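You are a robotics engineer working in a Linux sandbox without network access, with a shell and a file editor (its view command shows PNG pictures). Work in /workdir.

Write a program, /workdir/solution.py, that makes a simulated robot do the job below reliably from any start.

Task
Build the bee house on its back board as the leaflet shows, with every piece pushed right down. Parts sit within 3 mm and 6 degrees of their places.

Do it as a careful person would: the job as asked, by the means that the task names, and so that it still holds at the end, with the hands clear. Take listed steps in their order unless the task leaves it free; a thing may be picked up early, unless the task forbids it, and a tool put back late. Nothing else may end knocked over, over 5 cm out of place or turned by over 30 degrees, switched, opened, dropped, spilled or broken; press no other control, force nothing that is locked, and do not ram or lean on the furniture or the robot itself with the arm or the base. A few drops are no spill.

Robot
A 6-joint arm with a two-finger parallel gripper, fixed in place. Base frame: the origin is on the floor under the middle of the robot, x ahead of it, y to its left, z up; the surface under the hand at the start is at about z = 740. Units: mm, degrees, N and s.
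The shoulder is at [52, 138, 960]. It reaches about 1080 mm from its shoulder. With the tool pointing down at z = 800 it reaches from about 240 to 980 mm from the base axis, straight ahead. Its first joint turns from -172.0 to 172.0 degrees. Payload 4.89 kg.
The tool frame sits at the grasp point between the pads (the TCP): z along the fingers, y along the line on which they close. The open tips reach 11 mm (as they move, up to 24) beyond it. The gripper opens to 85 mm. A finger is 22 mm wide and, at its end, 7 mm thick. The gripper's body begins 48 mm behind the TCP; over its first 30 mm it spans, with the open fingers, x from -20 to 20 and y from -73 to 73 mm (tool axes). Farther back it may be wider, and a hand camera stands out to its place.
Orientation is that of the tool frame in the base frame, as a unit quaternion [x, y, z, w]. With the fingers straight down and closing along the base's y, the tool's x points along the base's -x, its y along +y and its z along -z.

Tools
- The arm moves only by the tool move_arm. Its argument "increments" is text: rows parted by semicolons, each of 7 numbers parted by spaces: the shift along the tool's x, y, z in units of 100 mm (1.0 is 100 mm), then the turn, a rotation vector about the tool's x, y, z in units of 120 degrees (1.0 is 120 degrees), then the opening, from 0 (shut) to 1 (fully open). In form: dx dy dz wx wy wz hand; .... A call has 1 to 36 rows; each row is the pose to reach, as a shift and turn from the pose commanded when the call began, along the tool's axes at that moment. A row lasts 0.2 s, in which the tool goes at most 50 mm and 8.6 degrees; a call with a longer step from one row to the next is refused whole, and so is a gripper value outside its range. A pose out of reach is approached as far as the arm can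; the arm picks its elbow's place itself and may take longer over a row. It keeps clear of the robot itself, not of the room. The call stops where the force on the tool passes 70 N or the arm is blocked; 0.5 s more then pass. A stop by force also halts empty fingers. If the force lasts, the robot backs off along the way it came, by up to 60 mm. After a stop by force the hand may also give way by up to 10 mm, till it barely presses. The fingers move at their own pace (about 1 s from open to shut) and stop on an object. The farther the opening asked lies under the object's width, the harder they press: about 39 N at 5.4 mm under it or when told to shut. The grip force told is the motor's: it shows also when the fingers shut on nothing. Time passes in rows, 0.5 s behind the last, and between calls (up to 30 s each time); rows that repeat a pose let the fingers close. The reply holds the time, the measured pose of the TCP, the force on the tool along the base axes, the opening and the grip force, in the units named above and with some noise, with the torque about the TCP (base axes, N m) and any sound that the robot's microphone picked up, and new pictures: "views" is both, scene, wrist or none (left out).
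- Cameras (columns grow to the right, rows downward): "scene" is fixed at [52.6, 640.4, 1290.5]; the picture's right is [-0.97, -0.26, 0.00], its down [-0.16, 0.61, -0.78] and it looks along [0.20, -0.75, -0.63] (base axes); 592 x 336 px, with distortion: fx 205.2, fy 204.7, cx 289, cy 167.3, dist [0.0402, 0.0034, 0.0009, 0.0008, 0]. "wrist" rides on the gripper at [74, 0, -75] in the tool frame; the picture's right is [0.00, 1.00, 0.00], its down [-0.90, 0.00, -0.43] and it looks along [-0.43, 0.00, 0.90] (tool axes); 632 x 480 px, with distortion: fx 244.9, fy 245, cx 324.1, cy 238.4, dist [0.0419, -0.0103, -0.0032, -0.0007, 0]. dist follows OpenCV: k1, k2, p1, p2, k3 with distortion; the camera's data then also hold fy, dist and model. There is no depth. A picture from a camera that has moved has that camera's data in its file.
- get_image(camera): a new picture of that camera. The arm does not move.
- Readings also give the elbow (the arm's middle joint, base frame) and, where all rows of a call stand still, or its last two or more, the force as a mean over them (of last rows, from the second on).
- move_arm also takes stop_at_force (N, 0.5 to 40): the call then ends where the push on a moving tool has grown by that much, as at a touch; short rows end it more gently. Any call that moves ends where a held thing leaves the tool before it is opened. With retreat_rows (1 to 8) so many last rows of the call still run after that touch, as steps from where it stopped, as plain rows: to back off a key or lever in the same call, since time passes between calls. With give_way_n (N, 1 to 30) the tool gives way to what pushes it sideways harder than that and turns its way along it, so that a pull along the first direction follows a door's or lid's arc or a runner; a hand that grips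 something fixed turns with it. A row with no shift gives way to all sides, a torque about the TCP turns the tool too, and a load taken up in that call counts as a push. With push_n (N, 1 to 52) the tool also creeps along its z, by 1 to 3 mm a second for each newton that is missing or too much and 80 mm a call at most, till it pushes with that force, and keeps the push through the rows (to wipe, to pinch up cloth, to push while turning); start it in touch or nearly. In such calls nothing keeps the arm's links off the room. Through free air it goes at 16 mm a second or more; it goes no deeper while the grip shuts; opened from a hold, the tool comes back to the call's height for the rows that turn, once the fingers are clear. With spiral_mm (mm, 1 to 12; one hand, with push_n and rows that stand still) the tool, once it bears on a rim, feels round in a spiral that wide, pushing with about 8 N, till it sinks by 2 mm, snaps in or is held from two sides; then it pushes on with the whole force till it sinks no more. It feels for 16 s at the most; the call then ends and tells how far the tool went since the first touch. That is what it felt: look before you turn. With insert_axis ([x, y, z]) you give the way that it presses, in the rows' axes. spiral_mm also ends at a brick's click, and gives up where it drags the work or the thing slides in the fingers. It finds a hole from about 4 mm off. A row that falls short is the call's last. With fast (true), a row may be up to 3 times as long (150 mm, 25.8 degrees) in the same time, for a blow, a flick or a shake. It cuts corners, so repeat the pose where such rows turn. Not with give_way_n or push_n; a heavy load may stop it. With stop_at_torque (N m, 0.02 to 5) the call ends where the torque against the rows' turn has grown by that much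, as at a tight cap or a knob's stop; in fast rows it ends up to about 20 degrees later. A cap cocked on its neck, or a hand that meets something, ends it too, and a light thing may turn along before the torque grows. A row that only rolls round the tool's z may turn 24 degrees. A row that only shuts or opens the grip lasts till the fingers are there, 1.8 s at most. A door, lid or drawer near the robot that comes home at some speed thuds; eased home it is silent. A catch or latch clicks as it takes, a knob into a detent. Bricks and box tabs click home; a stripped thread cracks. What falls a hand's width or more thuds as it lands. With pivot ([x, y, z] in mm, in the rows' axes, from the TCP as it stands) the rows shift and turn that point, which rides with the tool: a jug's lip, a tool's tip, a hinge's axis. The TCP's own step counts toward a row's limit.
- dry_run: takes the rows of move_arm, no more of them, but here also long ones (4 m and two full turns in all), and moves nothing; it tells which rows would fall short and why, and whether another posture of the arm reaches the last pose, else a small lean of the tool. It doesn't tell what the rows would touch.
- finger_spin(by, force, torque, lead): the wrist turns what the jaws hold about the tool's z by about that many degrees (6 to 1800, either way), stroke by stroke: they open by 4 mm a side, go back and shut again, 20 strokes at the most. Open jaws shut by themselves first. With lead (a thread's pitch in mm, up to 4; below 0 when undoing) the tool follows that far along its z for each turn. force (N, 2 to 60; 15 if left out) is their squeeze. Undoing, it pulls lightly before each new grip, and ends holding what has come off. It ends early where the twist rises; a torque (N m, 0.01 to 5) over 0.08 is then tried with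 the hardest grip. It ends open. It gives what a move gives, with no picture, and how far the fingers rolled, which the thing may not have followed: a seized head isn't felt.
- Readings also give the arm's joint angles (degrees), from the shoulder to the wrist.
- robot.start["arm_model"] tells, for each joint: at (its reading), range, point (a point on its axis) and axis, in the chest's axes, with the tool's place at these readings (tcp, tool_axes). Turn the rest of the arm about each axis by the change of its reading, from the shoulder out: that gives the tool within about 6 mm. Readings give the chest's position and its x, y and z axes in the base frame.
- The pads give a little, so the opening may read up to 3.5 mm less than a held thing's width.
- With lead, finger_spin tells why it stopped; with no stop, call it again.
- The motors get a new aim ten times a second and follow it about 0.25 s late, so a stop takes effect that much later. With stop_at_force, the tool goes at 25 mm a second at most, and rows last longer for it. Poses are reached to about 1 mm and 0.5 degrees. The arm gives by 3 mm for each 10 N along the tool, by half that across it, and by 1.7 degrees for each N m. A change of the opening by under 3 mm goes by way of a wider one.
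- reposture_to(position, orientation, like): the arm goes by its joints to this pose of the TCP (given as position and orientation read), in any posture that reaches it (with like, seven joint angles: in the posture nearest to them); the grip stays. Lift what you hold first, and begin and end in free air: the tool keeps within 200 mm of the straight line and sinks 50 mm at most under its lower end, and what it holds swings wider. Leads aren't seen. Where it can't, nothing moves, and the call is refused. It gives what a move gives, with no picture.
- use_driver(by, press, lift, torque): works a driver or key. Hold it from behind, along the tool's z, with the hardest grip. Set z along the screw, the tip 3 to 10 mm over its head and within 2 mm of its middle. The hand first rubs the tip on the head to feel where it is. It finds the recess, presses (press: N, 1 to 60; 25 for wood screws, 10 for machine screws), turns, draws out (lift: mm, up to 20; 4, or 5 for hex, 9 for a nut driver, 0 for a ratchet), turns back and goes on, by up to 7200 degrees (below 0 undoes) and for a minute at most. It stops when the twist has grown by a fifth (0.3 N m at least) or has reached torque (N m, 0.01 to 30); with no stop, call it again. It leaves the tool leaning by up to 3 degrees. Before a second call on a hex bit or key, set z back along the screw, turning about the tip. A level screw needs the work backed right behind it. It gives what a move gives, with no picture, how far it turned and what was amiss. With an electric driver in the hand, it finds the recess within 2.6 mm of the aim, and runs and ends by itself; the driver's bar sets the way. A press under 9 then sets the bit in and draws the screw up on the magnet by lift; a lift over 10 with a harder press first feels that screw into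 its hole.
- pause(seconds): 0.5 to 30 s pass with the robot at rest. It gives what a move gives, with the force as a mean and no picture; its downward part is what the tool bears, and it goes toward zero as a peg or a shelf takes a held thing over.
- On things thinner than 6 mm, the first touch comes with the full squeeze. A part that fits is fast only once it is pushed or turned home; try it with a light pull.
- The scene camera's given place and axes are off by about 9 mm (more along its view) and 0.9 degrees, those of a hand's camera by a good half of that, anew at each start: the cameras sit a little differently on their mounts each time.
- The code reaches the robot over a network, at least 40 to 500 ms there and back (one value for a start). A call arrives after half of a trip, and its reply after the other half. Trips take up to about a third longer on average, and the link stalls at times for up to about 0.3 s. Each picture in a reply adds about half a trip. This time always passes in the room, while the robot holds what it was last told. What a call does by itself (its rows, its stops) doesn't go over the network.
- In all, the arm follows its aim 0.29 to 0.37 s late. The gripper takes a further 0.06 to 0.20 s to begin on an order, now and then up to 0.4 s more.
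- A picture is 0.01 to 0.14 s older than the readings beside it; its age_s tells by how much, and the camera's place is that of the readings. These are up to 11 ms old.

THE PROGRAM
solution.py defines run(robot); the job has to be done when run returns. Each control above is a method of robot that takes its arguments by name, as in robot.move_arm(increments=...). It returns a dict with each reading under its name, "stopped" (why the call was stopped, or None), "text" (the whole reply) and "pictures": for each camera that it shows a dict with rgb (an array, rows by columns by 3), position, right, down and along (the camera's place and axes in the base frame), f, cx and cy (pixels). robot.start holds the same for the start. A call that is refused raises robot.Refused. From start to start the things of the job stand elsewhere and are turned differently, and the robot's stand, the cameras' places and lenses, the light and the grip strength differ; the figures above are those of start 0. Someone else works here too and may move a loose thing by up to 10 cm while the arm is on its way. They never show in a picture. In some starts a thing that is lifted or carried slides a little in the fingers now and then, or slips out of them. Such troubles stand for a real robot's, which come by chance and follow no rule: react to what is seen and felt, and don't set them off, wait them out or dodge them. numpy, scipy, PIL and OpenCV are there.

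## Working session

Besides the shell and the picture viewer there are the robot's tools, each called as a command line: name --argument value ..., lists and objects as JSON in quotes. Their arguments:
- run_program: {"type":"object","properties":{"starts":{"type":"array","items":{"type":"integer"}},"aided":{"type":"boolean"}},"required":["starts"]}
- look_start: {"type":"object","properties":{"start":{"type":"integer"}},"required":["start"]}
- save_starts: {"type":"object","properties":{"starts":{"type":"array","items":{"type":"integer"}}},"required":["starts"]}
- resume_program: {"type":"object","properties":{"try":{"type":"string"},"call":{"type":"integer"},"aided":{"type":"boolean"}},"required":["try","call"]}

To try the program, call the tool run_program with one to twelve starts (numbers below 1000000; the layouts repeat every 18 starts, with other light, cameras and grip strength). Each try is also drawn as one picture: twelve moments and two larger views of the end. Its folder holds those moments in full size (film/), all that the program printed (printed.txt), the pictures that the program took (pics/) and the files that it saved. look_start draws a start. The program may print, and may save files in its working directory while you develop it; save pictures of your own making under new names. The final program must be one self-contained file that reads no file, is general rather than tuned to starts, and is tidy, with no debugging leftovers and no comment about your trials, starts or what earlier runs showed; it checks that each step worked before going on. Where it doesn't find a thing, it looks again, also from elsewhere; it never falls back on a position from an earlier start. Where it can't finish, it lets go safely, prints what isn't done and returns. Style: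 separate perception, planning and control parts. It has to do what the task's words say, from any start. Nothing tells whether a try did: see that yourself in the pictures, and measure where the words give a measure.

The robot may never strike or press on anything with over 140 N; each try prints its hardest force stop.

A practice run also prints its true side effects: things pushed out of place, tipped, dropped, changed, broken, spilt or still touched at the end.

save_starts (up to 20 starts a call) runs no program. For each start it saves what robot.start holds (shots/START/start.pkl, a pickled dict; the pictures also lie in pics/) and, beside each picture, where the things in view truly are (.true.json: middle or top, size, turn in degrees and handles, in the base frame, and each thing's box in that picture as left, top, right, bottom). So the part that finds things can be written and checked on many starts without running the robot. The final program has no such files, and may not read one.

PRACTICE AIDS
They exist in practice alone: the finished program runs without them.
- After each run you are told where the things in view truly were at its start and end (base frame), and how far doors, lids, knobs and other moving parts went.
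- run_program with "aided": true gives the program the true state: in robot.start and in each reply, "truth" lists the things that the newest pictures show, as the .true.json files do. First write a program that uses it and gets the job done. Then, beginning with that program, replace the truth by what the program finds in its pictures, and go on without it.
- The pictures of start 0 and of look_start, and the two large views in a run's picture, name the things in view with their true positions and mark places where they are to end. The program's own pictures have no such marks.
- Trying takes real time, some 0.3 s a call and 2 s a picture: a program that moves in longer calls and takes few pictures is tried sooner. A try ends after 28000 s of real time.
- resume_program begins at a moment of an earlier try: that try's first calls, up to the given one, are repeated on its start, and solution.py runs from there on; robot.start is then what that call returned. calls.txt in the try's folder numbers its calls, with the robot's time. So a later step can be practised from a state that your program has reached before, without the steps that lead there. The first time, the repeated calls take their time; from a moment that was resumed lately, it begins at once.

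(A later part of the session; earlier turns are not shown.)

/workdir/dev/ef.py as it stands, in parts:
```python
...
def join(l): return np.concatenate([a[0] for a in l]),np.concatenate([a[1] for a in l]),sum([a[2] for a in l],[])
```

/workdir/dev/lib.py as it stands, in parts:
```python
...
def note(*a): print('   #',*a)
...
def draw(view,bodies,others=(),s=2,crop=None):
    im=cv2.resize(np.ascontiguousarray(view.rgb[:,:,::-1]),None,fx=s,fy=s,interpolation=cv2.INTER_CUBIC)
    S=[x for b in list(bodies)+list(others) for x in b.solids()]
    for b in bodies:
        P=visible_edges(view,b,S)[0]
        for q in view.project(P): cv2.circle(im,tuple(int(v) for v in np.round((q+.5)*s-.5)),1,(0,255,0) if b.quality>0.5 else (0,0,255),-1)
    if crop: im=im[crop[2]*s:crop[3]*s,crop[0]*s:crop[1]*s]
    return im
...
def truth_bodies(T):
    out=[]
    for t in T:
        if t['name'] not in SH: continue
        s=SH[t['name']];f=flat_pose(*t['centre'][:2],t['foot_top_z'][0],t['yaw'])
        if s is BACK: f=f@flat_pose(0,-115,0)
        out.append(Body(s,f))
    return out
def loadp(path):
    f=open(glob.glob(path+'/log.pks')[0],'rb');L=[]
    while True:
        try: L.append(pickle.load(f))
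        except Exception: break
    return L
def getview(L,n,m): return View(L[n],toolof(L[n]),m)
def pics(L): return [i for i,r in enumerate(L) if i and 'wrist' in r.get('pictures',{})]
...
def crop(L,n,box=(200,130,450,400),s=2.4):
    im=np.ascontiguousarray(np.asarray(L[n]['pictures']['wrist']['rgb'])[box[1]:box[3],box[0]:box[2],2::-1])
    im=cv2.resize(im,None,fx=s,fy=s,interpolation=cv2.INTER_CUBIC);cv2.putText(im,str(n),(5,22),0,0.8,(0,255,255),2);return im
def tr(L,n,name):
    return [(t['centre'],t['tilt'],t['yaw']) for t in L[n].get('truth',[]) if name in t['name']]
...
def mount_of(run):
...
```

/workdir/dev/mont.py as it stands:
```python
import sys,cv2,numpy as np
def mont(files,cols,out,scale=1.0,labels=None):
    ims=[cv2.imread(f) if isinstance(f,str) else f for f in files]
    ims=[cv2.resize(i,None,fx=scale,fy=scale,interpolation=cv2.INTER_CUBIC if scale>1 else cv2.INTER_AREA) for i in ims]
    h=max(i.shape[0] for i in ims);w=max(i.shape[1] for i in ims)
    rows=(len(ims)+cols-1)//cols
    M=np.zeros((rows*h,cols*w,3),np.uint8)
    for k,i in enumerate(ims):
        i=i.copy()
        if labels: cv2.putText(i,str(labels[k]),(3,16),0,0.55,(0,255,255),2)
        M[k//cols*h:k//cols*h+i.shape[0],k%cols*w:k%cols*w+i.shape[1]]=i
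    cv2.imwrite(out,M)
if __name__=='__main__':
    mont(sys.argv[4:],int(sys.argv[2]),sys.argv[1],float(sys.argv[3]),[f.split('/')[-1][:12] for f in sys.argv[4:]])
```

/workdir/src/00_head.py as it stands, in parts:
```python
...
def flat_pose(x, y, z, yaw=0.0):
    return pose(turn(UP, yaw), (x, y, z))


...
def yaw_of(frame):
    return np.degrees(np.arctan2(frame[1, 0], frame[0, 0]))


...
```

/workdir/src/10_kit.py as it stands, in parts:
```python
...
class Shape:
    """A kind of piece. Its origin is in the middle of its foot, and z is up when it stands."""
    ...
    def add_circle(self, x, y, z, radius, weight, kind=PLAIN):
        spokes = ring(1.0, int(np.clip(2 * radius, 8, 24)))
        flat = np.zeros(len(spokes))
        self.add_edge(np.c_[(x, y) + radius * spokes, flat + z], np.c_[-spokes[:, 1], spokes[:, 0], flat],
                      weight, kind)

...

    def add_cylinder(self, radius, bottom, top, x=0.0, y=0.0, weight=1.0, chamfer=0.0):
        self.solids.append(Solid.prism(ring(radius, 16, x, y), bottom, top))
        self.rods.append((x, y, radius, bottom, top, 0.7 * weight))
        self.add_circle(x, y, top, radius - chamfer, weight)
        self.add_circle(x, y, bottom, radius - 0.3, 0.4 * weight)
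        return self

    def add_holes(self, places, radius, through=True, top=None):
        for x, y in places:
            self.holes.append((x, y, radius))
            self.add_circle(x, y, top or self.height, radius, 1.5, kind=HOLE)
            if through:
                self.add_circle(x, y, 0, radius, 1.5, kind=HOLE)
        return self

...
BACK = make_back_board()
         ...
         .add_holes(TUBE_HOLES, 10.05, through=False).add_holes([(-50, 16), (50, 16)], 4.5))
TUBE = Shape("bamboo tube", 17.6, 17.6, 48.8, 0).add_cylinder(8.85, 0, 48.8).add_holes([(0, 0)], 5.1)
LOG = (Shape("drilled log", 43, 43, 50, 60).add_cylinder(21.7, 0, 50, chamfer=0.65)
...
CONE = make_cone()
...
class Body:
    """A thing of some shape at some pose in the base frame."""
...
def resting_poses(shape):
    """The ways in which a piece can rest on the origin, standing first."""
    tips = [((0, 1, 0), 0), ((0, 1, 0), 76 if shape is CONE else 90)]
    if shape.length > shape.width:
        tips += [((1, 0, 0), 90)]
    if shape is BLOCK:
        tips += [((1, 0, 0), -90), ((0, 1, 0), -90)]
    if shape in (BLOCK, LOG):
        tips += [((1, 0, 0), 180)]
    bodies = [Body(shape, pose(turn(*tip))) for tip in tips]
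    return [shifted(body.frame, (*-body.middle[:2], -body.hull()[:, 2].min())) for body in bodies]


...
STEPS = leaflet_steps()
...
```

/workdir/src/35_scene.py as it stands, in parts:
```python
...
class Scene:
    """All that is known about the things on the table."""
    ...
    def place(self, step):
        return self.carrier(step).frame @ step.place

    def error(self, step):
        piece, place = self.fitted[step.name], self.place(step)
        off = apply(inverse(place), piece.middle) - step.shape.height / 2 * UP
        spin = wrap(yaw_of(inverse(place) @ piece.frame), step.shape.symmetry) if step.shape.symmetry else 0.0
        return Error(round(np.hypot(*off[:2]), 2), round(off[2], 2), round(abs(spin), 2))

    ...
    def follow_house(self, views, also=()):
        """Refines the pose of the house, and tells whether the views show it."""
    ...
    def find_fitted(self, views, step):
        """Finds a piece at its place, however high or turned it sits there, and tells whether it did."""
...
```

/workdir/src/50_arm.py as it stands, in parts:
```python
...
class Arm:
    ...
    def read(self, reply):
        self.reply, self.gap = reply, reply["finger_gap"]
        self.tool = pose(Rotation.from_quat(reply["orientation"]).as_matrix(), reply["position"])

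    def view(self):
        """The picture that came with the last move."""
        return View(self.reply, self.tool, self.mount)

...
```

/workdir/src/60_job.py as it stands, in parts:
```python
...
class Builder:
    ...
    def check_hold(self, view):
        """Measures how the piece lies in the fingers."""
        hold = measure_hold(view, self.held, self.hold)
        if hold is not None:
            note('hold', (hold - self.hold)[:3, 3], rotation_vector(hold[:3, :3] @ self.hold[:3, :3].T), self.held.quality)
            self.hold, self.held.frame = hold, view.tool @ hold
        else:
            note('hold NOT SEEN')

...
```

```bash
cd /workdir; ls runs; ls runs/009_start35 runs/009_start36 | head -40; du -sh runs; df -h . | tail -1; tail -30 runs/009_start35/trace.txt | cut -c1-220
```

```text
002_start1
003_start0
004_start0
005_start18
005_start19
005_start21
005_start23
005_start24
005_start26
006_start24
007_start21
007_start23
008_start21
008_start23
009_start35
009_start36
009_start41
009_start44
runs/009_start35:
calls.txt
film
film.png
log.pks
mount.pkl
pics
printed.txt
solution.py
trace.txt

runs/009_start36:
calls.txt
film
film.png
log.pks
mount.pkl
pics
printed.txt
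solution.py
trace.txt
1.4G	runs
/dev/vda        252G  2.8G   79G   4% /
   # ===== inspection 1
228 t=671.8 move n=8 {} p=[672.6, 306.5, 909.5] F=[0.1, -0.2, -0.2] gap=85.4 g=0.1  
229 t=675.3 move n=13 {} p=[701.8, 332.9, 909.5] F=[-1.0, 0.1, 0.6] gap=84.8 g=0.1  
230 t=677.8 move n=8 {} p=[688.7, 317.7, 911.1] F=[0.5, -0.6, 0.1] gap=85.2 g=0.0  
231 t=682.5 move n=19 {} p=[753.3, 306.3, 900.2] F=[-0.1, -0.4, -1.2] gap=84.8 g=0.0  
232 t=685.4 move n=10 {} p=[704.0, 294.1, 911.3] F=[0.2, -0.6, 0.4] gap=85.1 g=0.3  
233 t=688.2 move n=10 {} p=[684.5, 284.1, 909.7] F=[0.0, 0.2, 0.2] gap=84.8 g=0.1  
   # inspect nesting block None 0.19 1355.00
   # Traceback (most recent call last):
  File "solution.py", line 1811, in run
    try: _run(_T); print('calls', _T.n)
         ~~~~^^^^
  File "solution.py", line 1783, in run
    complete = builder.build()
  File "solution.py", line 1766, in build
    elif self.inspect():
         ~~~~~~~~~~~~^^
  File "solution.py", line 1735, in inspect
    error = scene.error(step) if scene.find_fitted(views, step) else None
                                 ~~~~~~~~~~~~~~~~~^^^^^^^^^^^^^
  File "solution.py", line 1016, in find_fitted
    frames = [self.place(step) @ flat_pose(0, 0, lift, spin)
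              ~~~~~~~~~~^^^^^^
  File "solution.py", line 932, in place
    return self.carrier(step).frame @ step.place
           ~~~~~~~~~~~~^^^^^^
  File "solution.py", line 929, in carrier
    return next(body for body in self.house if body.shape is step.carrier)
StopIteration
```

```bash
cd /workdir; for s in 35 36 41 44; do echo == $s; grep -E "# (hold|SETB|=====|spiral|set down|stage|searched|piece q|after)" runs/009_start$s/trace.txt | cut -c1-130 | grep -vE "=====.* 1$" | head -70; done
```

```text
== 35
   # hold [-0.07 -0.27 -0.  ] [-0.93  0.61  0.66] 0.96
   # after Error(aside=(0.07), high=(0.0), spin=(0.41)) 0.93 288.60
   # hold [-0.46  0.22 -0.  ] [0.16 0.19 0.  ] 0.83
   # after Error(aside=(0.77), high=(-0.0), spin=0.0) 0.77 36.20
   # hold [-0.75  0.34 -0.  ] [ 0.37 -0.73  0.  ] 0.98
   # after Error(aside=(0.85), high=(-0.0), spin=0.0) 0.79 36.20
   # hold [-0.19  0.04 -0.  ] [ 0.14 -0.05 -0.  ] 0.90
   # after Error(aside=(1.0), high=(-0.0), spin=0.0) 0.90 36.20
   # hold [-0.09  0.04 -0.  ] [ 0.38 -0.    0.  ] 0.86
   # after Error(aside=(0.67), high=(-0.0), spin=0.0) 0.90 36.20
   # hold [-0.89 -0.01 -0.  ] [ 0.34 -0.69 -0.  ] 0.85
   # after Error(aside=(1.06), high=(-0.0), spin=0.0) 0.94 36.20
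   # hold [ 0.09  0.16 -0.  ] [ 0.36 -0.24  0.  ] 0.91
   # after Error(aside=(0.55), high=(-0.0), spin=0.0) 0.88 36.20
   # hold [-0.16  0.06 -0.  ] [ 0.08 -0.14 -0.  ] 0.85
   # after Error(aside=(0.83), high=(-0.0), spin=0.0) 0.85 36.20
   # hold [-0.17  0.32 -0.  ] [-0.04  0.15 -0.07] 1.00
   # after Error(aside=(0.53), high=(0.0), spin=(0.23)) 1.00 120.80
   # hold [-0.62  0.12 -0.  ] [0.1  0.37 0.31] 0.99
   # after Error(aside=(0.44), high=(0.0), spin=(0.18)) 0.99 120.80
   # hold [-1.01 -0.01 -1.11] [-1.38 -7.71 -0.02] 0.94
   # hold [ 0.19  0.41 -0.02] [-0.3  -0.32 -0.  ] 0.94
   # after Error(aside=(1.56), high=(0.0), spin=0.0) 1.00 40.00
   # SETBACK the shelf board slipped out
   # ===== shelf 2
   # searched [715.88 588.76 830.27] {} [('floor board', array([768.3 , 442.95, 767.36]), (0.98)), ('roof board', array([656.8 , 5
   # ===== shelf 3
   # hold [ 0.45  0.04 -0.  ] [-0.03 -0.02  0.3 ] 0.94
   # after Error(aside=(0.44), high=(0.0), spin=(0.16)) 0.91 40.20
   # hold [ 0.99 -0.09 -0.  ] [-0.04  0.34 -0.01] 0.92
   # after Error(aside=(0.23), high=(0.0), spin=(0.19)) 1.00 52.20
   # hold [-0.62  0.19 -0.  ] [ 0.33 -0.42  0.18] 0.93
   # after Error(aside=(0.85), high=(0.0), spin=(0.01)) 0.97 43.50
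   # stage side board [849.63 577.89 767.36] [625.   125.   739.86] 20.00 40 1.09
   # hold [-0.61  0.44  0.09] [ 0.29 -0.57 -0.01] 0.82
   # set down [ 1.37 -0.39  0.56]
   # ===== right side 2
   # hold [-0.64  0.11 -0.  ] [ 0.01 -0.05  0.44] 0.98
   # after Error(aside=(0.09), high=(0.0), spin=(0.69)) 0.97 43.50
   # stage ridge post [954.47 447.39 767.36] [675.   475.   739.86] 30.00 40 1.82
   # hold NOT SEEN
   # set down [-0.33 -0.1   0.1 ]
   # ===== ridge post 2
   # hold [-0.16 -0.03 -0.  ] [ 0.   -1.02 -0.01] 0.96
   # after Error(aside=(0.41), high=(0.0), spin=(1.11)) 0.84 32.50
   # hold [ 0.12  0.02 -0.  ] [ 0.8   0.11 -0.63] 0.83
   # after Error(aside=(1.18), high=(0.0), spin=(0.26)) 0.98 62.20
   # stage roof board [810.94 737.35 767.36] [650.   500.   739.86] 45.00 52 0.56
   # hold [-0.36  0.02 10.01] [ 0.15  0.6  -0.2 ] 0.95
   # set down [ 0.52 -0.71 -1.47]
   # ===== right roof 2
   # hold [ 0.23 -0.05 -0.  ] [ 0.59  0.11 -0.16] 0.86
   # after Error(aside=(0.76), high=(0.0), spin=(0.47)) 0.86 62.20
== 36
   # hold [-0.51  0.52 -0.  ] [ 0.86 -0.84 -0.02] 0.94
   # after Error(aside=(0.19), high=(0.0), spin=(0.01)) 0.90 288.60
   # hold [-0.54 -0.19 -0.  ] [ 0.72 -0.13  0.  ] 0.93
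   # spiral [ 0.54  0.11 -0.4 ]
   # after Error(aside=(0.9), high=(-0.0), spin=0.0) 0.55 36.20
   # hold [-0.52  0.23 -0.  ] [ 0.31 -0.41  0.  ] 0.95
   # after Error(aside=(0.69), high=(-0.0), spin=0.0) 0.59 36.20
   # piece q 0.64 44.40
   # SETBACK the bamboo tube is not where it was
   # ===== bamboo tube 3 2
   # searched [553.36  25.56 764.74] {} [('drilled log', array([513.94, -77.03, 765.34]), (1.0)), ('bamboo tube', array([553.77,  
   # ===== bamboo tube 3 3
   # piece q 0.66 44.40
   # SETBACK the bamboo tube is not where it was
   # ===== bamboo tube 3 4
   # searched [553.77  25.82 764.74] {} [('drilled log', array([513.97, -77.02, 765.34]), (1.0)), ('bamboo tube', array([553.66,  
   # ===== bamboo tube 3 5
   # hold [ 0.53  0.2  -0.  ] [ 0.05 -0.11  0.  ] 0.71
   # after Error(aside=(0.89), high=(-0.0), spin=0.0) 0.74 36.20
   # hold [ 0.64  0.47 -0.  ] [ 0.17 -0.03 -0.  ] 0.91
   # after Error(aside=(1.13), high=(-0.0), spin=0.0) 0.83 36.20
   # hold [-0.11  0.19 -0.  ] [-0.02  0.08 -0.  ] 0.77
   # after Error(aside=(0.81), high=(-0.0), spin=0.0) 0.64 36.20
   # hold [-0.53  0.22 -0.  ] [ 0.34 -0.28 -0.  ] 0.89
   # after Error(aside=(0.74), high=(-0.0), spin=0.0) 0.74 36.20
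   # piece q 0.66 44.00
   # SETBACK the bamboo tube is not where it was
   # ===== bamboo tube 7 2
   # searched [532.2  -12.33 764.74] {} [('drilled log', array([513.89, -76.78, 765.34]), (0.99)), ('bamboo tube', array([532.31, 
   # ===== bamboo tube 7 3
   # piece q 0.64 44.00
   # SETBACK the bamboo tube is not where it was
   # ===== bamboo tube 7 4
   # searched [532.31 -12.26 764.74] {} [('drilled log', array([513.96, -76.91, 765.34]), (0.99)), ('bamboo tube', array([532.29, 
   # ===== bamboo tube 7 5
   # piece q 0.65 44.00
   # SETBACK the bamboo tube is not where it was
   # ===== bamboo tube 7 6
   # searched [532.29 -12.37 764.74] {} [('drilled log', array([513.91, -76.89, 765.34]), (0.99)), ('bamboo tube', array([532.2 , 
   # ===== bamboo tube 7 7
   # hold [-0.29  0.07 -0.  ] [-0.24  0.18 -0.  ] 0.71
   # after Error(aside=(0.91), high=(-0.0), spin=0.0) 0.67 36.20
   # hold [-0.2   0.29 -0.  ] [-0.05  0.05  0.1 ] 0.99
   # after Error(aside=(0.28), high=(0.0), spin=(0.23)) 0.99 120.80
   # hold [-0.25  0.42 -0.  ] [ 0.34  0.16 -0.21] 1.00
   # after Error(aside=(0.33), high=(0.0), spin=(0.33)) 0.99 120.80
   # piece q 0.00 46.00
   # SETBACK the pine cone is not where it was
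   # ===== pine cone 2
   # searched [ 664.19 -288.9   765.84] {} [('pine cone', array([ 692.17, -330.97,  765.84]), (0.9))]
   # ===== pine cone 3
   # hold [-16.31   2.04  23.29] [ -1.55 -12.45   0.17] 0.89
   # hold [-19.     0.15 -10.45] [  0.09 -41.76  -0.04] 0.89
   # hold [ 1.01 -0.27 -0.31] [ 0.01 -0.85  0.05] 0.89
   # set down [-0.26  0.26 -7.89]
   # ===== pine cone 4
   # piece q 0.32 47.00
   # SETBACK the pine cone is not where it was
   # ===== pine cone 5
   # searched [624.74  25.26 765.84] {} [('pine cone', array([646.99,  20.98, 757.41]), (0.71))]
   # ===== pine cone 6
   # stage pine cone [646.99  20.98 757.41] [600.   -50.   740.34] 31.00 59 2.52
   # hold [-0.74  1.    0.14] [-0.06 -0.46  0.06] 0.86
   # set down [0.26 0.14 3.16]
   # ===== pine cone 7
   # piece q 0.51 47.00
   # SETBACK the pine cone is not where it was
   # ===== pine cone 8
   # searched [600.26 -49.86 765.84] {} [('pine cone', array([620.47, -51.81, 757.41]), (0.89))]
   # ===== pine cone 9
== 41
   # hold [-0.73  0.7  -0.  ] [-0.86  0.4  -0.22] 0.97
   # after Error(aside=(0.36), high=(0.0), spin=(0.3)) 0.93 288.60
   # hold [-0.47 -0.01 -0.  ] [ 0.53 -0.14  0.  ] 0.94
   # after Error(aside=(0.94), high=(-0.0), spin=0.0) 0.62 36.20
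   # hold [-1.15  0.97 -0.  ] [-0.15 -0.52 -0.  ] 0.83
   # after Error(aside=(1.02), high=(-0.0), spin=0.0) 0.64 36.20
   # SETBACK the bamboo tube slipped out
   # ===== bamboo tube 3 2
   # searched [497.64  47.93 857.83] {} [('drilled log', array([568.7 ,  22.54, 765.43]), (0.99)), ('pine cone', array([ 697.24, -
   # ===== bamboo tube 3 3
   # hold [-0.71  0.14 -0.  ] [ 0.46 -0.62 -0.  ] 0.68
   # after Error(aside=(0.27), high=(-0.0), spin=0.0) 0.79 36.20
   # hold [-0.51 -0.17 -0.  ] [0.99 0.14 0.  ] 0.81
   # spiral [-0.61 -0.06 -2.19]
   # after Error(aside=(0.66), high=(-0.0), spin=0.0) 0.81 36.20
   # hold [-1.47  0.36 -0.  ] [ 0.26 -0.61 -0.  ] 0.88
   # after Error(aside=(1.1), high=(-0.0), spin=0.0) 0.85 36.20
   # hold [-0.35  0.42 -0.  ] [ 0.15 -0.16 -0.  ] 0.82
   # after Error(aside=(1.06), high=(-0.0), spin=0.0) 0.83 36.20
   # hold [-0.91  0.56 -0.  ] [-0.01 -0.33 -0.  ] 0.88
   # after Error(aside=(0.96), high=(-0.0), spin=0.0) 0.86 36.20
   # hold [-0.77  0.39 -0.  ] [ 0.38 -0.01  0.2 ] 1.00
   # after Error(aside=(0.52), high=(0.0), spin=(0.52)) 0.99 120.80
   # hold [-0.48  0.3  -0.  ] [ 0.06 -0.14 -0.02] 1.00
   # after Error(aside=(0.42), high=(0.0), spin=(0.07)) 1.00 120.80
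   # hold [-9.31 -0.32 16.15] [ 0.96 -7.62 -0.05] 0.94
   # hold [ 0.4   0.44 -0.01] [ 0.24 -0.12  0.  ] 0.94
   # hold [-0.18 -0.02 -0.02] [ 0.28 -0.29  0.  ] 0.94
   # hold [-0.31 -0.21 -0.02] [ 0.18 -0.28 -0.  ] 0.94
   # hold [ 0.75  0.07 -0.  ] [0.35 0.08 0.  ] 0.94
   # set down [ 0.16 -0.46 -5.44]
   # ===== pine cone 2
   # piece q 0.36 47.00
   # SETBACK the pine cone is not where it was
   # ===== pine cone 3
   # searched [525.16 149.54 765.93] {} [('pine cone', array([518.13, 147.26, 765.93]), (0.95))]
   # ===== pine cone 4
   # hold [-9.24  1.01 16.02] [-0.2  -7.03  0.05] 0.98
   # hold [ 0.47 -0.03 -0.  ] [-0.06 -0.09 -0.  ] 0.98
   # hold [-1.74  0.13  2.92] [-0.01 -0.62  0.02] 0.98
   # hold [ 0.03 -0.37 -0.04] [-0.2  -0.61  0.  ] 0.98
   # hold [-0.99 -0.35 -0.08] [ 0.77 -1.14  0.03] 0.98
   # set down [ 0.19  0.37 -5.57]
   # ===== pine cone 5
   # piece q 0.43 46.00
   # SETBACK the pine cone is not where it was
   # ===== pine cone 6
   # searched [525.19 150.37 765.93] {} [('pine cone', array([518.07, 157.64, 765.93]), (0.98))]
   # ===== pine cone 7
   # hold [-9.07  0.38 14.92] [-0.68 -8.01  0.06] 0.98
   # hold [-11.8    0.6   16.42] [ 0.01 -8.74 -0.  ] 0.98
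   # hold [0.11 0.01 0.01] [ 0.05  0.11 -0.  ] 0.98
   # hold [-0.1   0.01  0.04] [ 0.04  0.35 -0.  ] 0.98
   # hold [-0.28 -0.03 -0.02] [ 0.06 -0.17  0.  ] 0.98
   # hold [-16.69  -0.06 -25.15] [  0.15 -53.15  -0.05] 0.98
   # set down [-1.15  0.11 -6.04]
   # ===== pine cone 8
   # hold [ 3.68 -1.13 -5.82] [ 1.1  -5.02 -0.18] 0.68
   # hold [-14.59   0.56  -8.26] [  0.12 -33.27  -0.04] 0.68
   # set down [ 0.57 -0.18 12.99]
   # SETBACK something is in the way on the table
   # ===== pine cone 9
   # searched [525.   150.   740.43] {} []
   # ===== pine cone 10
   # hold [ 0.16 -0.11  0.02] [-0.    0.07 -0.  ] 0.68
   # hold [-22.9    0.5    9.94] [ -0.09 -30.61  -0.03] 0.68
   # SETBACK no place for the held piece
   # ===== pine cone 11
   # searched [672.96 321.07 833.28] {} [('floor board', array([620.87, 435.91, 767.93]), (0.98)), ('roof board', array([528.62, 5
   # ===== pine cone 12
== 44
   # hold [-0.87 -0.39 -0.01] [ 1.64 -0.49  0.15] 0.78
   # spiral [-0.27  1.11 -2.2 ]
   # after Error(aside=(0.17), high=(0.0), spin=(0.02)) 0.82 288.60
   # hold [-1.14 -0.78 -0.  ] [ 0.33 -0.36  0.  ] 0.84
   # after Error(aside=(0.35), high=(-0.0), spin=0.0) 0.75 36.20
   # hold [-1.29 -0.3  -0.  ] [-0.01 -0.53 -0.  ] 0.85
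   # after Error(aside=(1.41), high=(-0.0), spin=0.0) 0.86 36.20
   # hold [-0.13  0.45 -0.  ] [-0.37 -0.24 -0.  ] 0.80
   # after Error(aside=(0.85), high=(-0.0), spin=0.0) 0.90 36.20
   # hold [-1.25 -0.38 -0.  ] [ 0.14 -0.67  0.  ] 0.77
   # spiral [-0.63  0.65 -4.92]
   # hold [-21.23  -0.29   4.5 ] [ -0.52 -12.64   0.05] 0.77
   # hold [ 0.37  0.75 -0.01] [ 0.25 -0.09  0.  ] 0.77
   # after: not seen 0.87 0.25 36.20
   # ===== bamboo tube 4 2
   # hold [-0.68 -0.31 -0.  ] [-0.23 -0.43  0.  ] 0.75
   # after Error(aside=(0.86), high=(-0.0), spin=0.0) 0.84 36.20
   # hold [ 0.11  0.23 -0.  ] [-0.11 -0.38 -0.  ] 0.74
   # after Error(aside=(1.0), high=(-0.01), spin=0.0) 0.93 36.20
   # hold [-1.23 -0.05 -0.  ] [-0.   -0.38  0.  ] 0.88
   # hold [-0.86  0.21 -0.  ] [-0.14 -0.3  -0.  ] 0.88
   # hold [-0.12 -0.24 -0.  ] [ 0.02 -0.11 -0.  ] 0.88
   # hold [ 0.41 -0.31 -0.  ] [0.58 0.01 0.  ] 0.88
   # set down [-1.06 -1.39 -2.01]
   # ===== bamboo tube 6 2
   # hold [-1.3  -0.09 -0.  ] [ 0.33 -0.58  0.  ] 0.76
   # hold [ 0.18 -0.02  0.  ] [-0.42  0.09  0.  ] 0.76
   # hold [ 0.1  -0.06  0.  ] [0.06 0.15 0.  ] 0.76
   # hold [ 0.63 -0.26 -0.  ] [ 0.37  0.26 -0.  ] 0.76
   # set down [ 0.14  0.08 -0.5 ]
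   # ===== bamboo tube 6 3
   # hold [-1.13  0.13 -0.  ] [-0.5  -0.51 -0.  ] 0.85
   # hold [ 0.12 -0.04 -0.  ] [-0.01 -0.03 -0.  ] 0.85
   # hold [-0.46 -0.17 -0.  ] [ 0.1 -0.2 -0. ] 0.85
   # hold [ 0.04 -0.15  0.  ] [ 0.55 -0.01  0.  ] 0.85
   # set down [ 0.18  0.48 -0.11]
   # ===== bamboo tube 6 4
   # hold [-0.52 -0.06 -0.  ] [-0.35 -0.06  0.  ] 0.79
   # hold [-0.85 -0.03 -0.  ] [ 0.61 -0.42 -0.  ] 0.79
   # hold [-0.36 -0.02 -0.  ] [-0.29 -0.24  0.  ] 0.79
   # hold [ 0.4  -0.51 -0.  ] [ 0.53 -0.13  0.  ] 0.79
   # set down [-0.8  -0.79 -1.  ]
   # ===== bamboo tube 6 5
   # hold [-0.38 -0.02 -0.  ] [-0.44 -0.07  0.  ] 0.70
   # hold [-0.56 -0.1  -0.  ] [ 0.13 -1.12 -0.  ] 0.70
   # hold [0.27 0.03 0.  ] [ 0.11 -0.01  0.  ] 0.70
   # hold [-0.01 -0.59  0.  ] [0.86 1.75 0.  ] 0.70
   # set down [ 0.73  0.19 -2.2 ]
   # ===== bamboo tube 6 6
   # hold [-0.51  0.08 -0.  ] [ 0.03 -0.09 -0.  ] 0.73
   # hold [-1.68  0.11 -0.03] [-0.13 -2.68  0.  ] 0.73
   # hold [-0.94 -0.06 -0.  ] [-0.24 -0.05  0.  ] 0.73
   # hold [ 0.65 -0.62 -0.01] [ 0.68 -0.28  0.  ] 0.73
   # set down [-2.07 -0.7  -2.48]
   # ===== bamboo tube 6 7
   # hold [ 0.12 -0.45 -0.  ] [ 0.   -0.32  0.  ] 0.74
   # hold [ 6.33  0.15 -3.06] [-0.14  8.72 -0.01] 0.74
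   # hold [-1.58  0.09  0.09] [ 0.05 -1.55 -0.  ] 0.74
   # hold [-0.24  0.08  0.01] [-0.13 -0.12 -0.  ] 0.74
   # hold [ 0.14 -0.18  0.  ] [ 0.08 -0.01 -0.  ] 0.74
   # set down [ 0.51 -0.54  2.12]
   # ===== bamboo tube 6 8
   # hold [-1.24  0.13 -0.  ] [-0.34 -0.58 -0.  ] 0.75
   # hold [ 0.38 -0.04  0.  ] [0.18 0.08 0.  ] 0.75
   # hold [-0.22  0.07 -0.  ] [-0.17  0.05 -0.  ] 0.75
   # hold [-1.08 -0.66 -0.02] [ 0.81 -1.8  -0.  ] 0.75
   # set down [-1.83  1.01 -1.02]
   # ===== bamboo tube 6 9
   # hold [-0.4   0.04 -0.  ] [-0.25 -0.13 -0.  ] 0.80
   # hold [-0.17 -0.2  -0.  ] [0.46 0.6  0.  ] 0.80
```

```bash
cd /workdir; grep -n -B3 -A3 "hold \[-9.31\|hold \[-16.31\|hold \[-1.01 -0.01 -1.11" runs/009_start{41,36,35}/trace.txt | cut -c1-170
```

```text
runs/009_start41/trace.txt-259-127 t=423.3 move n=1 {} p=[697.3, -103.6, 782.9] F=[0.4, -0.3, 0.3] gap=36.0 g=22.3  
runs/009_start41/trace.txt-260-   # take B [-0.3  -0.25 -0.25] 36.00
runs/009_start41/trace.txt-261-128 t=429.4 move n=26 {} p=[672.4, 320.4, 877.3] F=[0.1, 0.1, 0.4] gap=36.0 g=22.8  
runs/009_start41/trace.txt:262:   # hold [-9.31 -0.32 16.15] [ 0.96 -7.62 -0.05] 0.94
runs/009_start41/trace.txt-263-   # house [ 0.31 -0.05  0.  ] 0.03 0.90 136.85
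runs/009_start41/trace.txt-264-129 t=432.4 move n=6 {} p=[670.9, 319.2, 893.7] F=[0.2, 0.6, 0.2] gap=36.0 g=23.1  
runs/009_start41/trace.txt-265-   # hold [ 0.4   0.44 -0.01] [ 0.24 -0.12  0.  ] 0.94
--
runs/009_start36/trace.txt-325-165 t=529.9 move n=1 {} p=[692.1, -331.0, 783.2] F=[0.0, -0.5, 0.4] gap=35.9 g=29.2  
runs/009_start36/trace.txt-326-   # take B [-0.36 -0.15  0.14] 35.90
runs/009_start36/trace.txt-327-166 t=536.5 move n=28 {} p=[774.1, 169.4, 873.5] F=[0.1, 0.4, 0.8] gap=34.3 g=28.6  
runs/009_start36/trace.txt:328:   # hold [-16.31   2.04  23.29] [ -1.55 -12.45   0.17] 0.89
runs/009_start36/trace.txt-329-   # house [ 0.29 -0.21  0.  ] -0.11 0.86 145.25
runs/009_start36/trace.txt-330-167 t=540.1 move n=7 {} p=[773.4, 169.1, 898.7] F=[-0.1, 0.3, 0.5] gap=34.3 g=28.8  
runs/009_start36/trace.txt-331-   # hold [-19.     0.15 -10.45] [  0.09 -41.76  -0.04] 0.89
--
runs/009_start35/trace.txt-235-114 t=363.9 move n=1 {} p=[719.9, -1.3, 782.4] F=[0.2, 0.0, 1.0] gap=34.8 g=25.8  
runs/009_start35/trace.txt-236-   # take B [ 0.29  0.13 -0.18] 34.80
runs/009_start35/trace.txt-237-115 t=369.1 move n=22 {} p=[750.1, 295.5, 874.8] F=[0.8, 0.6, 0.4] gap=34.8 g=25.5  
runs/009_start35/trace.txt:238:   # hold [-1.01 -0.01 -1.11] [-1.38 -7.71 -0.02] 0.94
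runs/009_start35/trace.txt-239-   # house [-0.08 -0.32  0.  ] 0.01 0.87 143.75
runs/009_start35/trace.txt-240-116 t=371.9 move n=3 {} p=[754.0, 295.5, 874.1] F=[-0.1, 1.4, -0.3] gap=34.8 g=25.7  
runs/009_start35/trace.txt-241-   # hold [ 0.19  0.41 -0.02] [-0.3  -0.32 -0.  ] 0.94
```

```bash
cd /workdir; cat > /tmp/a.py <<'E'
exec(open('dev/lib.py').read())
ims=[]
for run,ns in (('runs/009_start41',(124,128)),('runs/009_start36',(162,166)),('runs/009_start35',(111,115))):
    L=loadp(run)
    for n in ns:
        if 'wrist' not in L[n]['pictures']: n=[k for k in pics(L) if k<=n][-1]
        ims.append(crop(L,n,(220,130,430,400),2.4))
cv2.imwrite('/tmp/m.png',np.vstack([np.hstack(ims[0::2]),np.hstack(ims[1::2])]))
E
python3 /tmp/a.py
```

```text
(no output)
```

View /tmp/m.png

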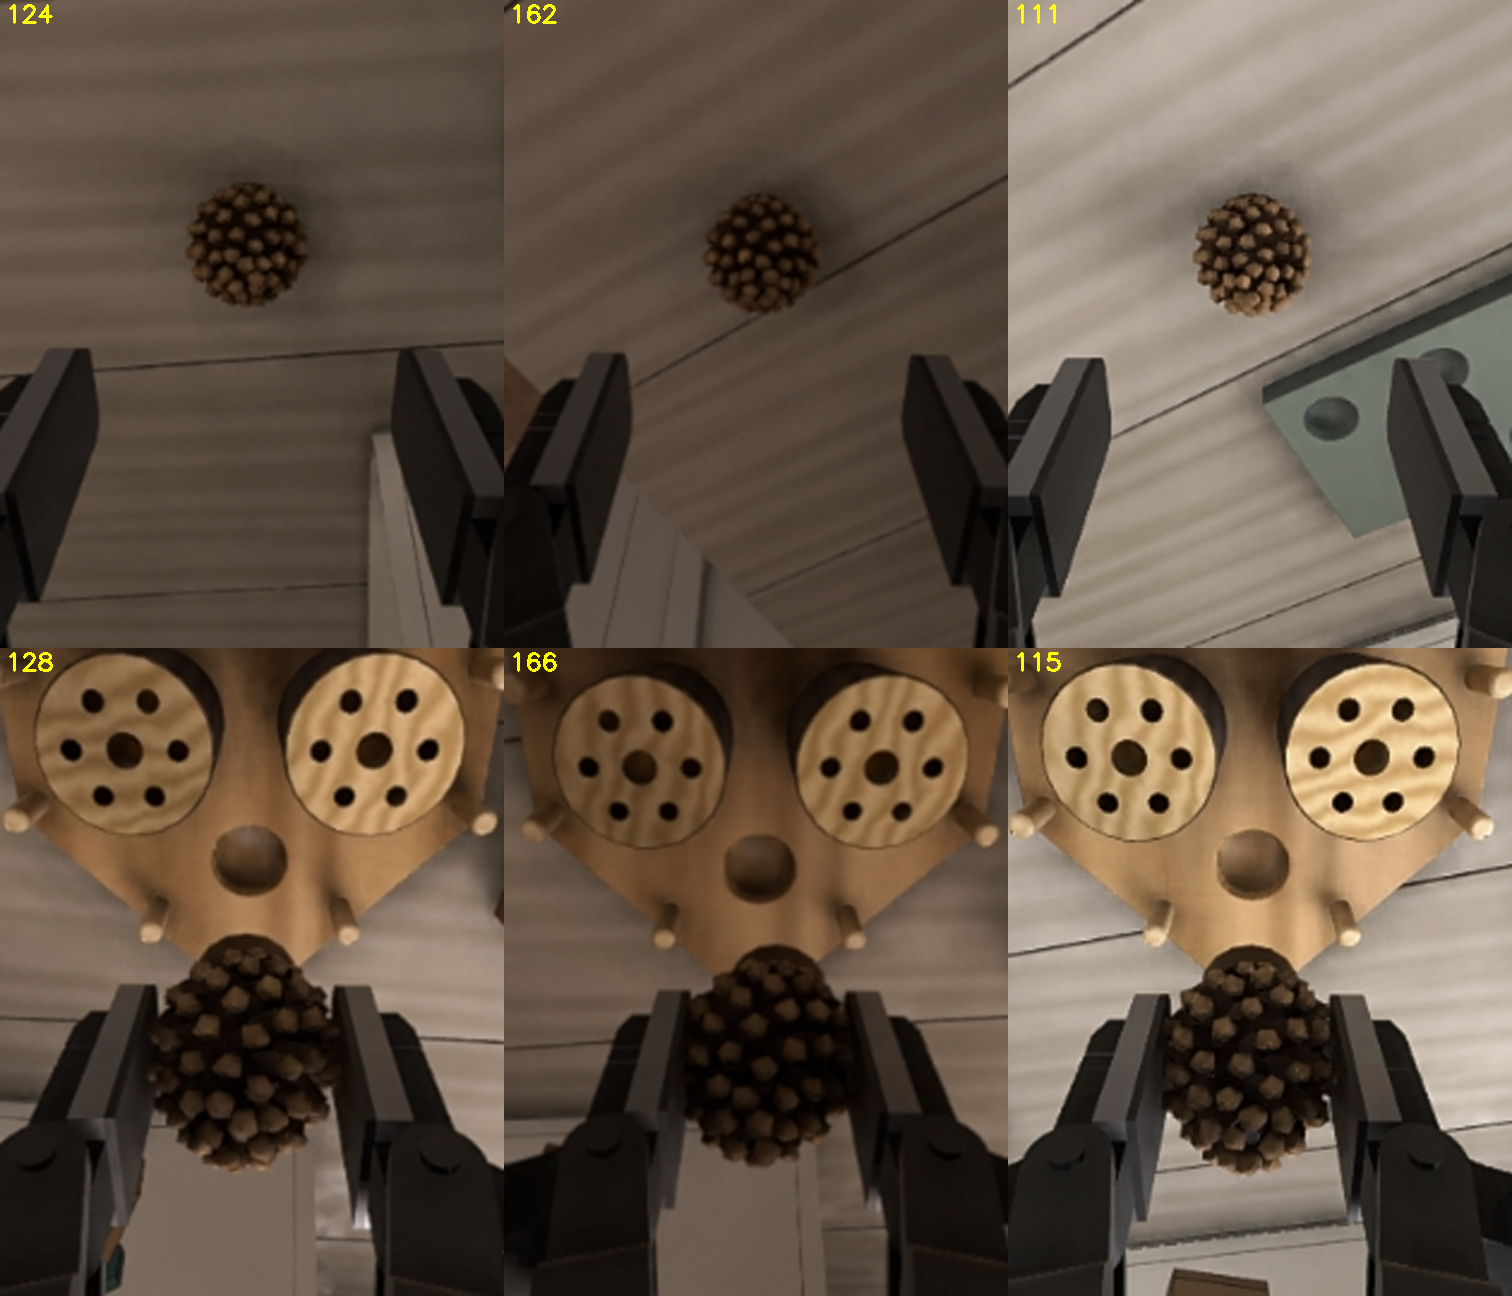

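```bash
cd /workdir; grep -B6 -A2 "slipped out" runs/009_start{35,41}/trace.txt | cut -c19-290; cat > /tmp/a.py <<'E'
exec(open('dev/lib.py').read())
for run,name in (('runs/009_start35','shelf'),('runs/009_start41','tube')):
    L=loadp(run)
    n=[i for i,r in enumerate(L) if 'left the tool' in r.get('text','')][0]
    print(L[n]['text'][:600])
    for k in [p for p in pics(L) if n-6<=p<=n+3]: print(k,tr(L,k,name))
E
python3 /tmp/a.py
```

```text
race.txt-   # take A [ 0.27 -0.84 15.13]
race.txt-123 t=391.6 move n=4 {'stop_at_force': 6.0} p=[732.1, 587.4, 805.3] F=[0.3, -0.5, -0.3] gap=32.3 g=0.1  
race.txt-124 t=392.9 move n=1 {} p=[732.1, 587.4, 805.4] F=[0.1, 0.2, 0.1] gap=15.8 g=26.1  
race.txt-   # take B [-0.53  0.26  0.53] 15.80
race.txt-125 t=395.1 move n=23 {} p=[732.3, 588.2, 868.3] F=[1.2, 0.7, 0.3] gap=0.0 g=19.2 stopped in row 8: the held thing left the tool; the commanded pose is  
race.txt-126 t=396.6 move n=1 {} p=[731.8, 588.3, 867.7] F=[0.0, 0.4, -0.2] gap=26.0 g=0.1  
race.txt:   # SETBACK the shelf board slipped out
race.txt-   # ===== shelf 2
race.txt-127 t=398.6 move n=6 {} p=[782.5, 563.8, 945.3] F=[0.7, -0.4, 0.2] gap=85.4 g=0.1  

race.txt-   # take A [-0.04  0.19 16.77]
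race.txt-50 t=187.4 move n=4 {'stop_at_force': 6.0} p=[482.2, -42.2, 789.7] F=[0.2, 0.6, 0.1] gap=42.0 g=0.1  
race.txt-51 t=189.1 move n=1 {} p=[482.2, -42.1, 789.7] F=[0.2, 0.4, 0.2] gap=17.5 g=22.4  
race.txt-   # take B [-0.34 -0.41 -0.53] 17.50
race.txt-52 t=192.6 move n=24 {} p=[497.4, 48.0, 882.7] F=[-0.5, 0.2, 0.2] gap=0.0 g=18.7 stopped in row 14: the held thing left the tool; the commanded pose is 
race.txt-53 t=194.3 move n=1 {} p=[497.2, 45.7, 882.6] F=[0.2, -0.2, -0.3] gap=28.0 g=0.0  
race.txt:   # SETBACK the bamboo tube slipped out
race.txt-   # ===== bamboo tube 3 2
race.txt-54 t=196.6 move n=7 {} p=[604.8, 45.3, 949.2] F=[-0.2, 0.1, 0.1] gap=85.2 g=0.0  
time: 395.1
position: [732.3, 588.2, 868.3]
orientation: [0.01, 1.0, 0.003, 0.0]
ft_force: [1.2, 0.7, 0.3]
ft_torque: [0.02, -0.01, -0.01]
finger_gap: 0.0
grasp_force: 19.2
joint angles: [32.5, 66.8, 0.0, 25.7, 92.7, 89.7, 33.7]
elbow: [384.1, 219.3, 1129.1]
joints allow a turn about the tool's z of: [140.0, -200.0]
chest position: [-0.1, -0.1, 960.0]
chest axes: [[1.0, 0.0, 0.0001], [0.0, 1.0, 0.0001], [-0.0001, -0.0001, 1.0]]
stopped in row 8: the held thing left the tool; the commanded pose is now the measured one
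119 [([715.0, 587.0, 767.0], 0, -1.0)]
120 [([715.0, 587.0, 767.0], 0, -1.0)]
121 [([715.0, 587.0, 767.0], 0, -1.0)]
125 [([714.0, 588.0, 767.0], 0, -1.0)]
127 [([714.0, 588.0, 767.0], 0, -1.0)]
128 [([714.0, 588.0, 767.0], 0, -1.0)]
time: 192.6
position: [497.4, 48.0, 882.7]
orientation: [-0.139, 0.99, -0.003, -0.002]
ft_force: [-0.5, 0.2, 0.2]
ft_torque: [-0.04, 0.01, -0.01]
finger_gap: 0.0
grasp_force: 18.7
joint angles: [-11.3, 3.5, 0.0, 127.9, 131.3, 90.4, -27.3]
elbow: [84.6, 1.6, 1385.3]
joints allow a turn about the tool's z of: [200.0, -140.0]
chest position: [-0.0, 0.5, 960.1]
chest axes: [[1.0, 0.0003, 0.0], [-0.0003, 1.0, -0.0004], [0.0, 0.0004, 1.0]]
stopped in row 14: the held thing left the tool; the commanded pose is now the measured one
46 [([456.0, 263.0, 764.0], 0, -81.0), ([483.0, -42.0, 764.0], 0, 172.0), ([539.0, 356.0, 789.0], 0, -140.0), ([336.0, 6.0, 764.0], 0, -37.0), ([633.0, -73.0, 764.0], 0, 106.0), ([565.0, 343.0, 789.0], 1, 137.0), ([595.0, -39.0, 764.0], 0, -10.0)]
47 [([456.0, 263.0, 764.0], 0, -81.0), ([483.0, -42.0, 764.0], 0, 172.0), ([539.0, 356.0, 789.0], 0, -140.0), ([336.0, 6.0, 764.0], 0, -37.0), ([633.0, -73.0, 764.0], 0, 106.0), ([564.0, 343.0, 789.0], 0, 137.0), ([595.0, -39.0, 764.0], 0, -10.0)]
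48 [([456.0, 263.0, 764.0], 0, -81.0), ([483.0, -42.0, 764.0], 0, 172.0), ([539.0, 356.0, 789.0], 0, -140.0), ([336.0, 6.0, 764.0], 0, -37.0), ([633.0, -73.0, 764.0], 0, 106.0), ([564.0, 343.0, 789.0], 0, 137.0), ([595.0, -39.0, 764.0], 0, -10.0)]
52 [([456.0, 263.0, 764.0], 0, -81.0), ([482.0, -42.0, 764.0], 0, -179.0), ([539.0, 356.0, 789.0], 0, -140.0), ([336.0, 6.0, 764.0], 0, -37.0), ([633.0, -73.0, 764.0], 0, 106.0), ([564.0, 343.0, 789.0], 0, 137.0), ([595.0, -39.0, 764.0], 0, -10.0)]
54 [([456.0, 263.0, 764.0], 0, -81.0), ([482.0, -42.0, 764.0], 0, -179.0), ([539.0, 356.0, 789.0], 0, -140.0), ([336.0, 6.0, 764.0], 0, -37.0), ([633.0, -73.0, 764.0], 0, 106.0), ([564.0, 343.0, 789.0], 0, 137.0), ([595.0, -39.0, 764.0], 0, -10.0)]
55 [([456.0, 263.0, 764.0], 0, -81.0), ([482.0, -42.0, 764.0], 0, -179.0), ([539.0, 356.0, 789.0], 0, -140.0), ([336.0, 6.0, 764.0], 0, -37.0), ([633.0, -73.0, 764.0], 0, 106.0), ([564.0, 343.0, 789.0], 0, 137.0), ([595.0, -39.0, 764.0], 0, -10.0)]
```

```bash
cd /workdir; cp -r src dev/src_bak2; python3 - <<'E'
import re
p='src/60_job.py'; s=open(p).read()
s='\n'.join(l for l in s.split('\n') if not l.strip().startswith('note('))
open(p,'w').write(s)
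E
cat > /tmp/a.py <<'E'
exec(open('dev/lib.py').read())
# offline test of the final inspection on the two complete houses
for run in ('runs/009_start35','runs/009_start36'):
    L,m,table,back=mount_of(run)
    P=pics(L)[-6:]
    V=[getview(L,n,m) for n in P]
    sc=Scene();sc.table=table
    tb=[b for b in truth_bodies(L[P[0]]['truth']) if b.shape is BACK][0]
    sc.back=Body(BACK,flat_pose(*tb.frame[:2,3],table,yaw_of(tb.frame)))
    for st in STEPS: sc.fitted[st.name]=Body(st.shape,sc.place(st))
    print(run,sc.follow_house(V),sc.back.quality,sc.back.evidence)
    for st in STEPS[1:]:
        t=time.time();ok=sc.find_fitted(V,st);b=sc.fitted[st.name]
        print('  ',st.name,ok,np.array(sc.error(st)),round(b.quality,2),round(b.evidence),round(time.time()-t,1))
    print([(t['name'][:5],t['foot_top_z'][0]) for t in L[P[0]]['truth']])
    cv2.imwrite('/tmp/m%s.png'%run[-2:],np.vstack([np.hstack([draw(v,sc.house,s=2,crop=(160,60,480,400)) for v in V[k:k+3]]) for k in (0,3)]))
E
python3 /tmp/a.py
```

```text
Traceback (most recent call last):
  File "/tmp/a.py", line 1, in <module>
    exec(open('dev/lib.py').read())
    ~~~~^^^^^^^^^^^^^^^^^^^^^^^^^^^
  File "<string>", line 3, in <module>
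  File "/workdir/src/60_job.py", line 154
    def check_house(self, view, step):
IndentationError: expected an indented block after 'else' statement on line 152
```

View /tmp/m35.png

```text
The path /tmp/m35.png does not exist. Please provide a valid path.
```

```bash
cd /workdir; python3 - <<'E'
p='src/60_job.py'; s=open(p).read()
s=s.replace("""            self.hold, self.held.frame = hold, view.tool @ hold
        else:
""","""            self.hold, self.held.frame = hold, view.tool @ hold
""")
open(p,'w').write(s)
p='src/10_kit.py'; s=open(p).read()
s=s.replace("""def add_cylinder(self, radius, bottom, top, x=0.0, y=0.0, weight=1.0, chamfer=0.0):""","""def add_cylinder(self, radius, bottom, top, x=0.0, y=0.0, weight=1.0, chamfer=0.0, undercut=0.0):""")
s=s.replace("""self.add_circle(x, y, bottom, radius - 0.3, 0.4 * weight)""","""self.add_circle(x, y, bottom + undercut, radius - 0.3 * (not undercut), 0.4 * weight)""")
s=s.replace("""TUBE = Shape("bamboo tube", 17.6, 17.6, 48.8, 0).add_cylinder(8.85, 0, 48.8).add_holes([(0, 0)], 5.1)""","""TUBE = (Shape("bamboo tube", 17.6, 17.6, 48.8, 0).add_cylinder(8.9, 0, 48.8, chamfer=0.1, undercut=1.6)
        .add_holes([(0, 0)], 5.15))""")
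s=s.replace("""    tips = [((0, 1, 0), 0), ((0, 1, 0), 76 if shape is CONE else 90)]""","""    tips = [((0, 1, 0), angle) for angle in ((0, 76, 102) if shape is CONE else (0, 90))]""")
open(p,'w').write(s)
E
python3 /tmp/a.py
```

```text
runs/009_start35 True 0.6662198391420913 74.6
   bamboo tube 1 True [ 0.4  -0.51  0.  ] 0.93 213 0.2
   bamboo tube 2 True [ 0.73 -0.43  0.  ] 0.95 212 0.1
   bamboo tube 3 True [ 1.2  -0.57  0.  ] 0.97 213 0.1
   bamboo tube 4 True [ 1.04 -0.58  0.  ] 0.93 212 0.1
   bamboo tube 5 True [ 1.24 -0.46  0.  ] 0.96 213 0.1
   bamboo tube 6 True [ 0.41 -0.54  0.  ] 0.98 217 0.1
   bamboo tube 7 True [ 0.89 -0.52  0.  ] 0.94 213 0.1
   left log True [0.16 0.22 0.18] 0.98 686 0.4
   right log True [0.58 0.26 0.03] 0.99 686 0.4
   pine cone False [0. 2. 0.] 0.33 233 0.1
   shelf True [ 0.6  -0.18  0.49] 0.94 417 0.2
   floor True [ 0.66 -0.03  0.16] 0.96 346 0.2
   left side True [0.88 0.02 0.17] 0.93 368 0.2
   right side True [ 0.68 -0.26  0.47] 0.97 383 0.1
   ridge post True [ 0.64 -0.43  8.16] 0.85 164 0.3
   left roof True [ 0.59 -0.21  0.19] 0.89 440 0.2
   right roof True [ 1.07 -0.21  0.26] 0.97 430 0.1
[('bee h', 740.0), ('floor', 758.0), ('side ', 758.0), ('roof ', 758.0), ('shelf', 758.0), ('side ', 758.0), ('roof ', 758.0), ('ridge', 758.0), ('nesti', 758.0), ('bambo', 764.0), ('bambo', 764.0), ('bambo', 764.0), ('bambo', 764.0), ('bambo', 764.0), ('bambo', 764.0), ('bambo', 764.0)]Traceback (most recent call last):
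  File "/tmp/a.py", line 16, in <module>
    cv2.imwrite('/tmp/m%s.png'%run[-2:],np.vstack([np.hstack([draw(v,sc.house,s=2,crop=(160,60,480,400)) for v in V[k:k+3]]) for k in (0,3)]))
    ~~~~~~~~~~~^^^^^^^^^^^^^^^^^^^^^^^^^^^^^^^^^^^^^^^^^^^^^^^^^^^^^^^^^^^^^^^^^^^^^^^^^^^^^^^^^^^^^^^^^^^^^^^^^^^^^^^^^^^^^^^^^^^^^^^^^^^^^^^
cv2.error: OpenCV(4.12.0) /io/opencv/modules/imgcodecs/src/loadsave.cpp:1146: error: (-215:Assertion failed) !_img.empty() in function 'imwrite'
```

View /tmp/m35.png

```text
The path /tmp/m35.png does not exist. Please provide a valid path.
```

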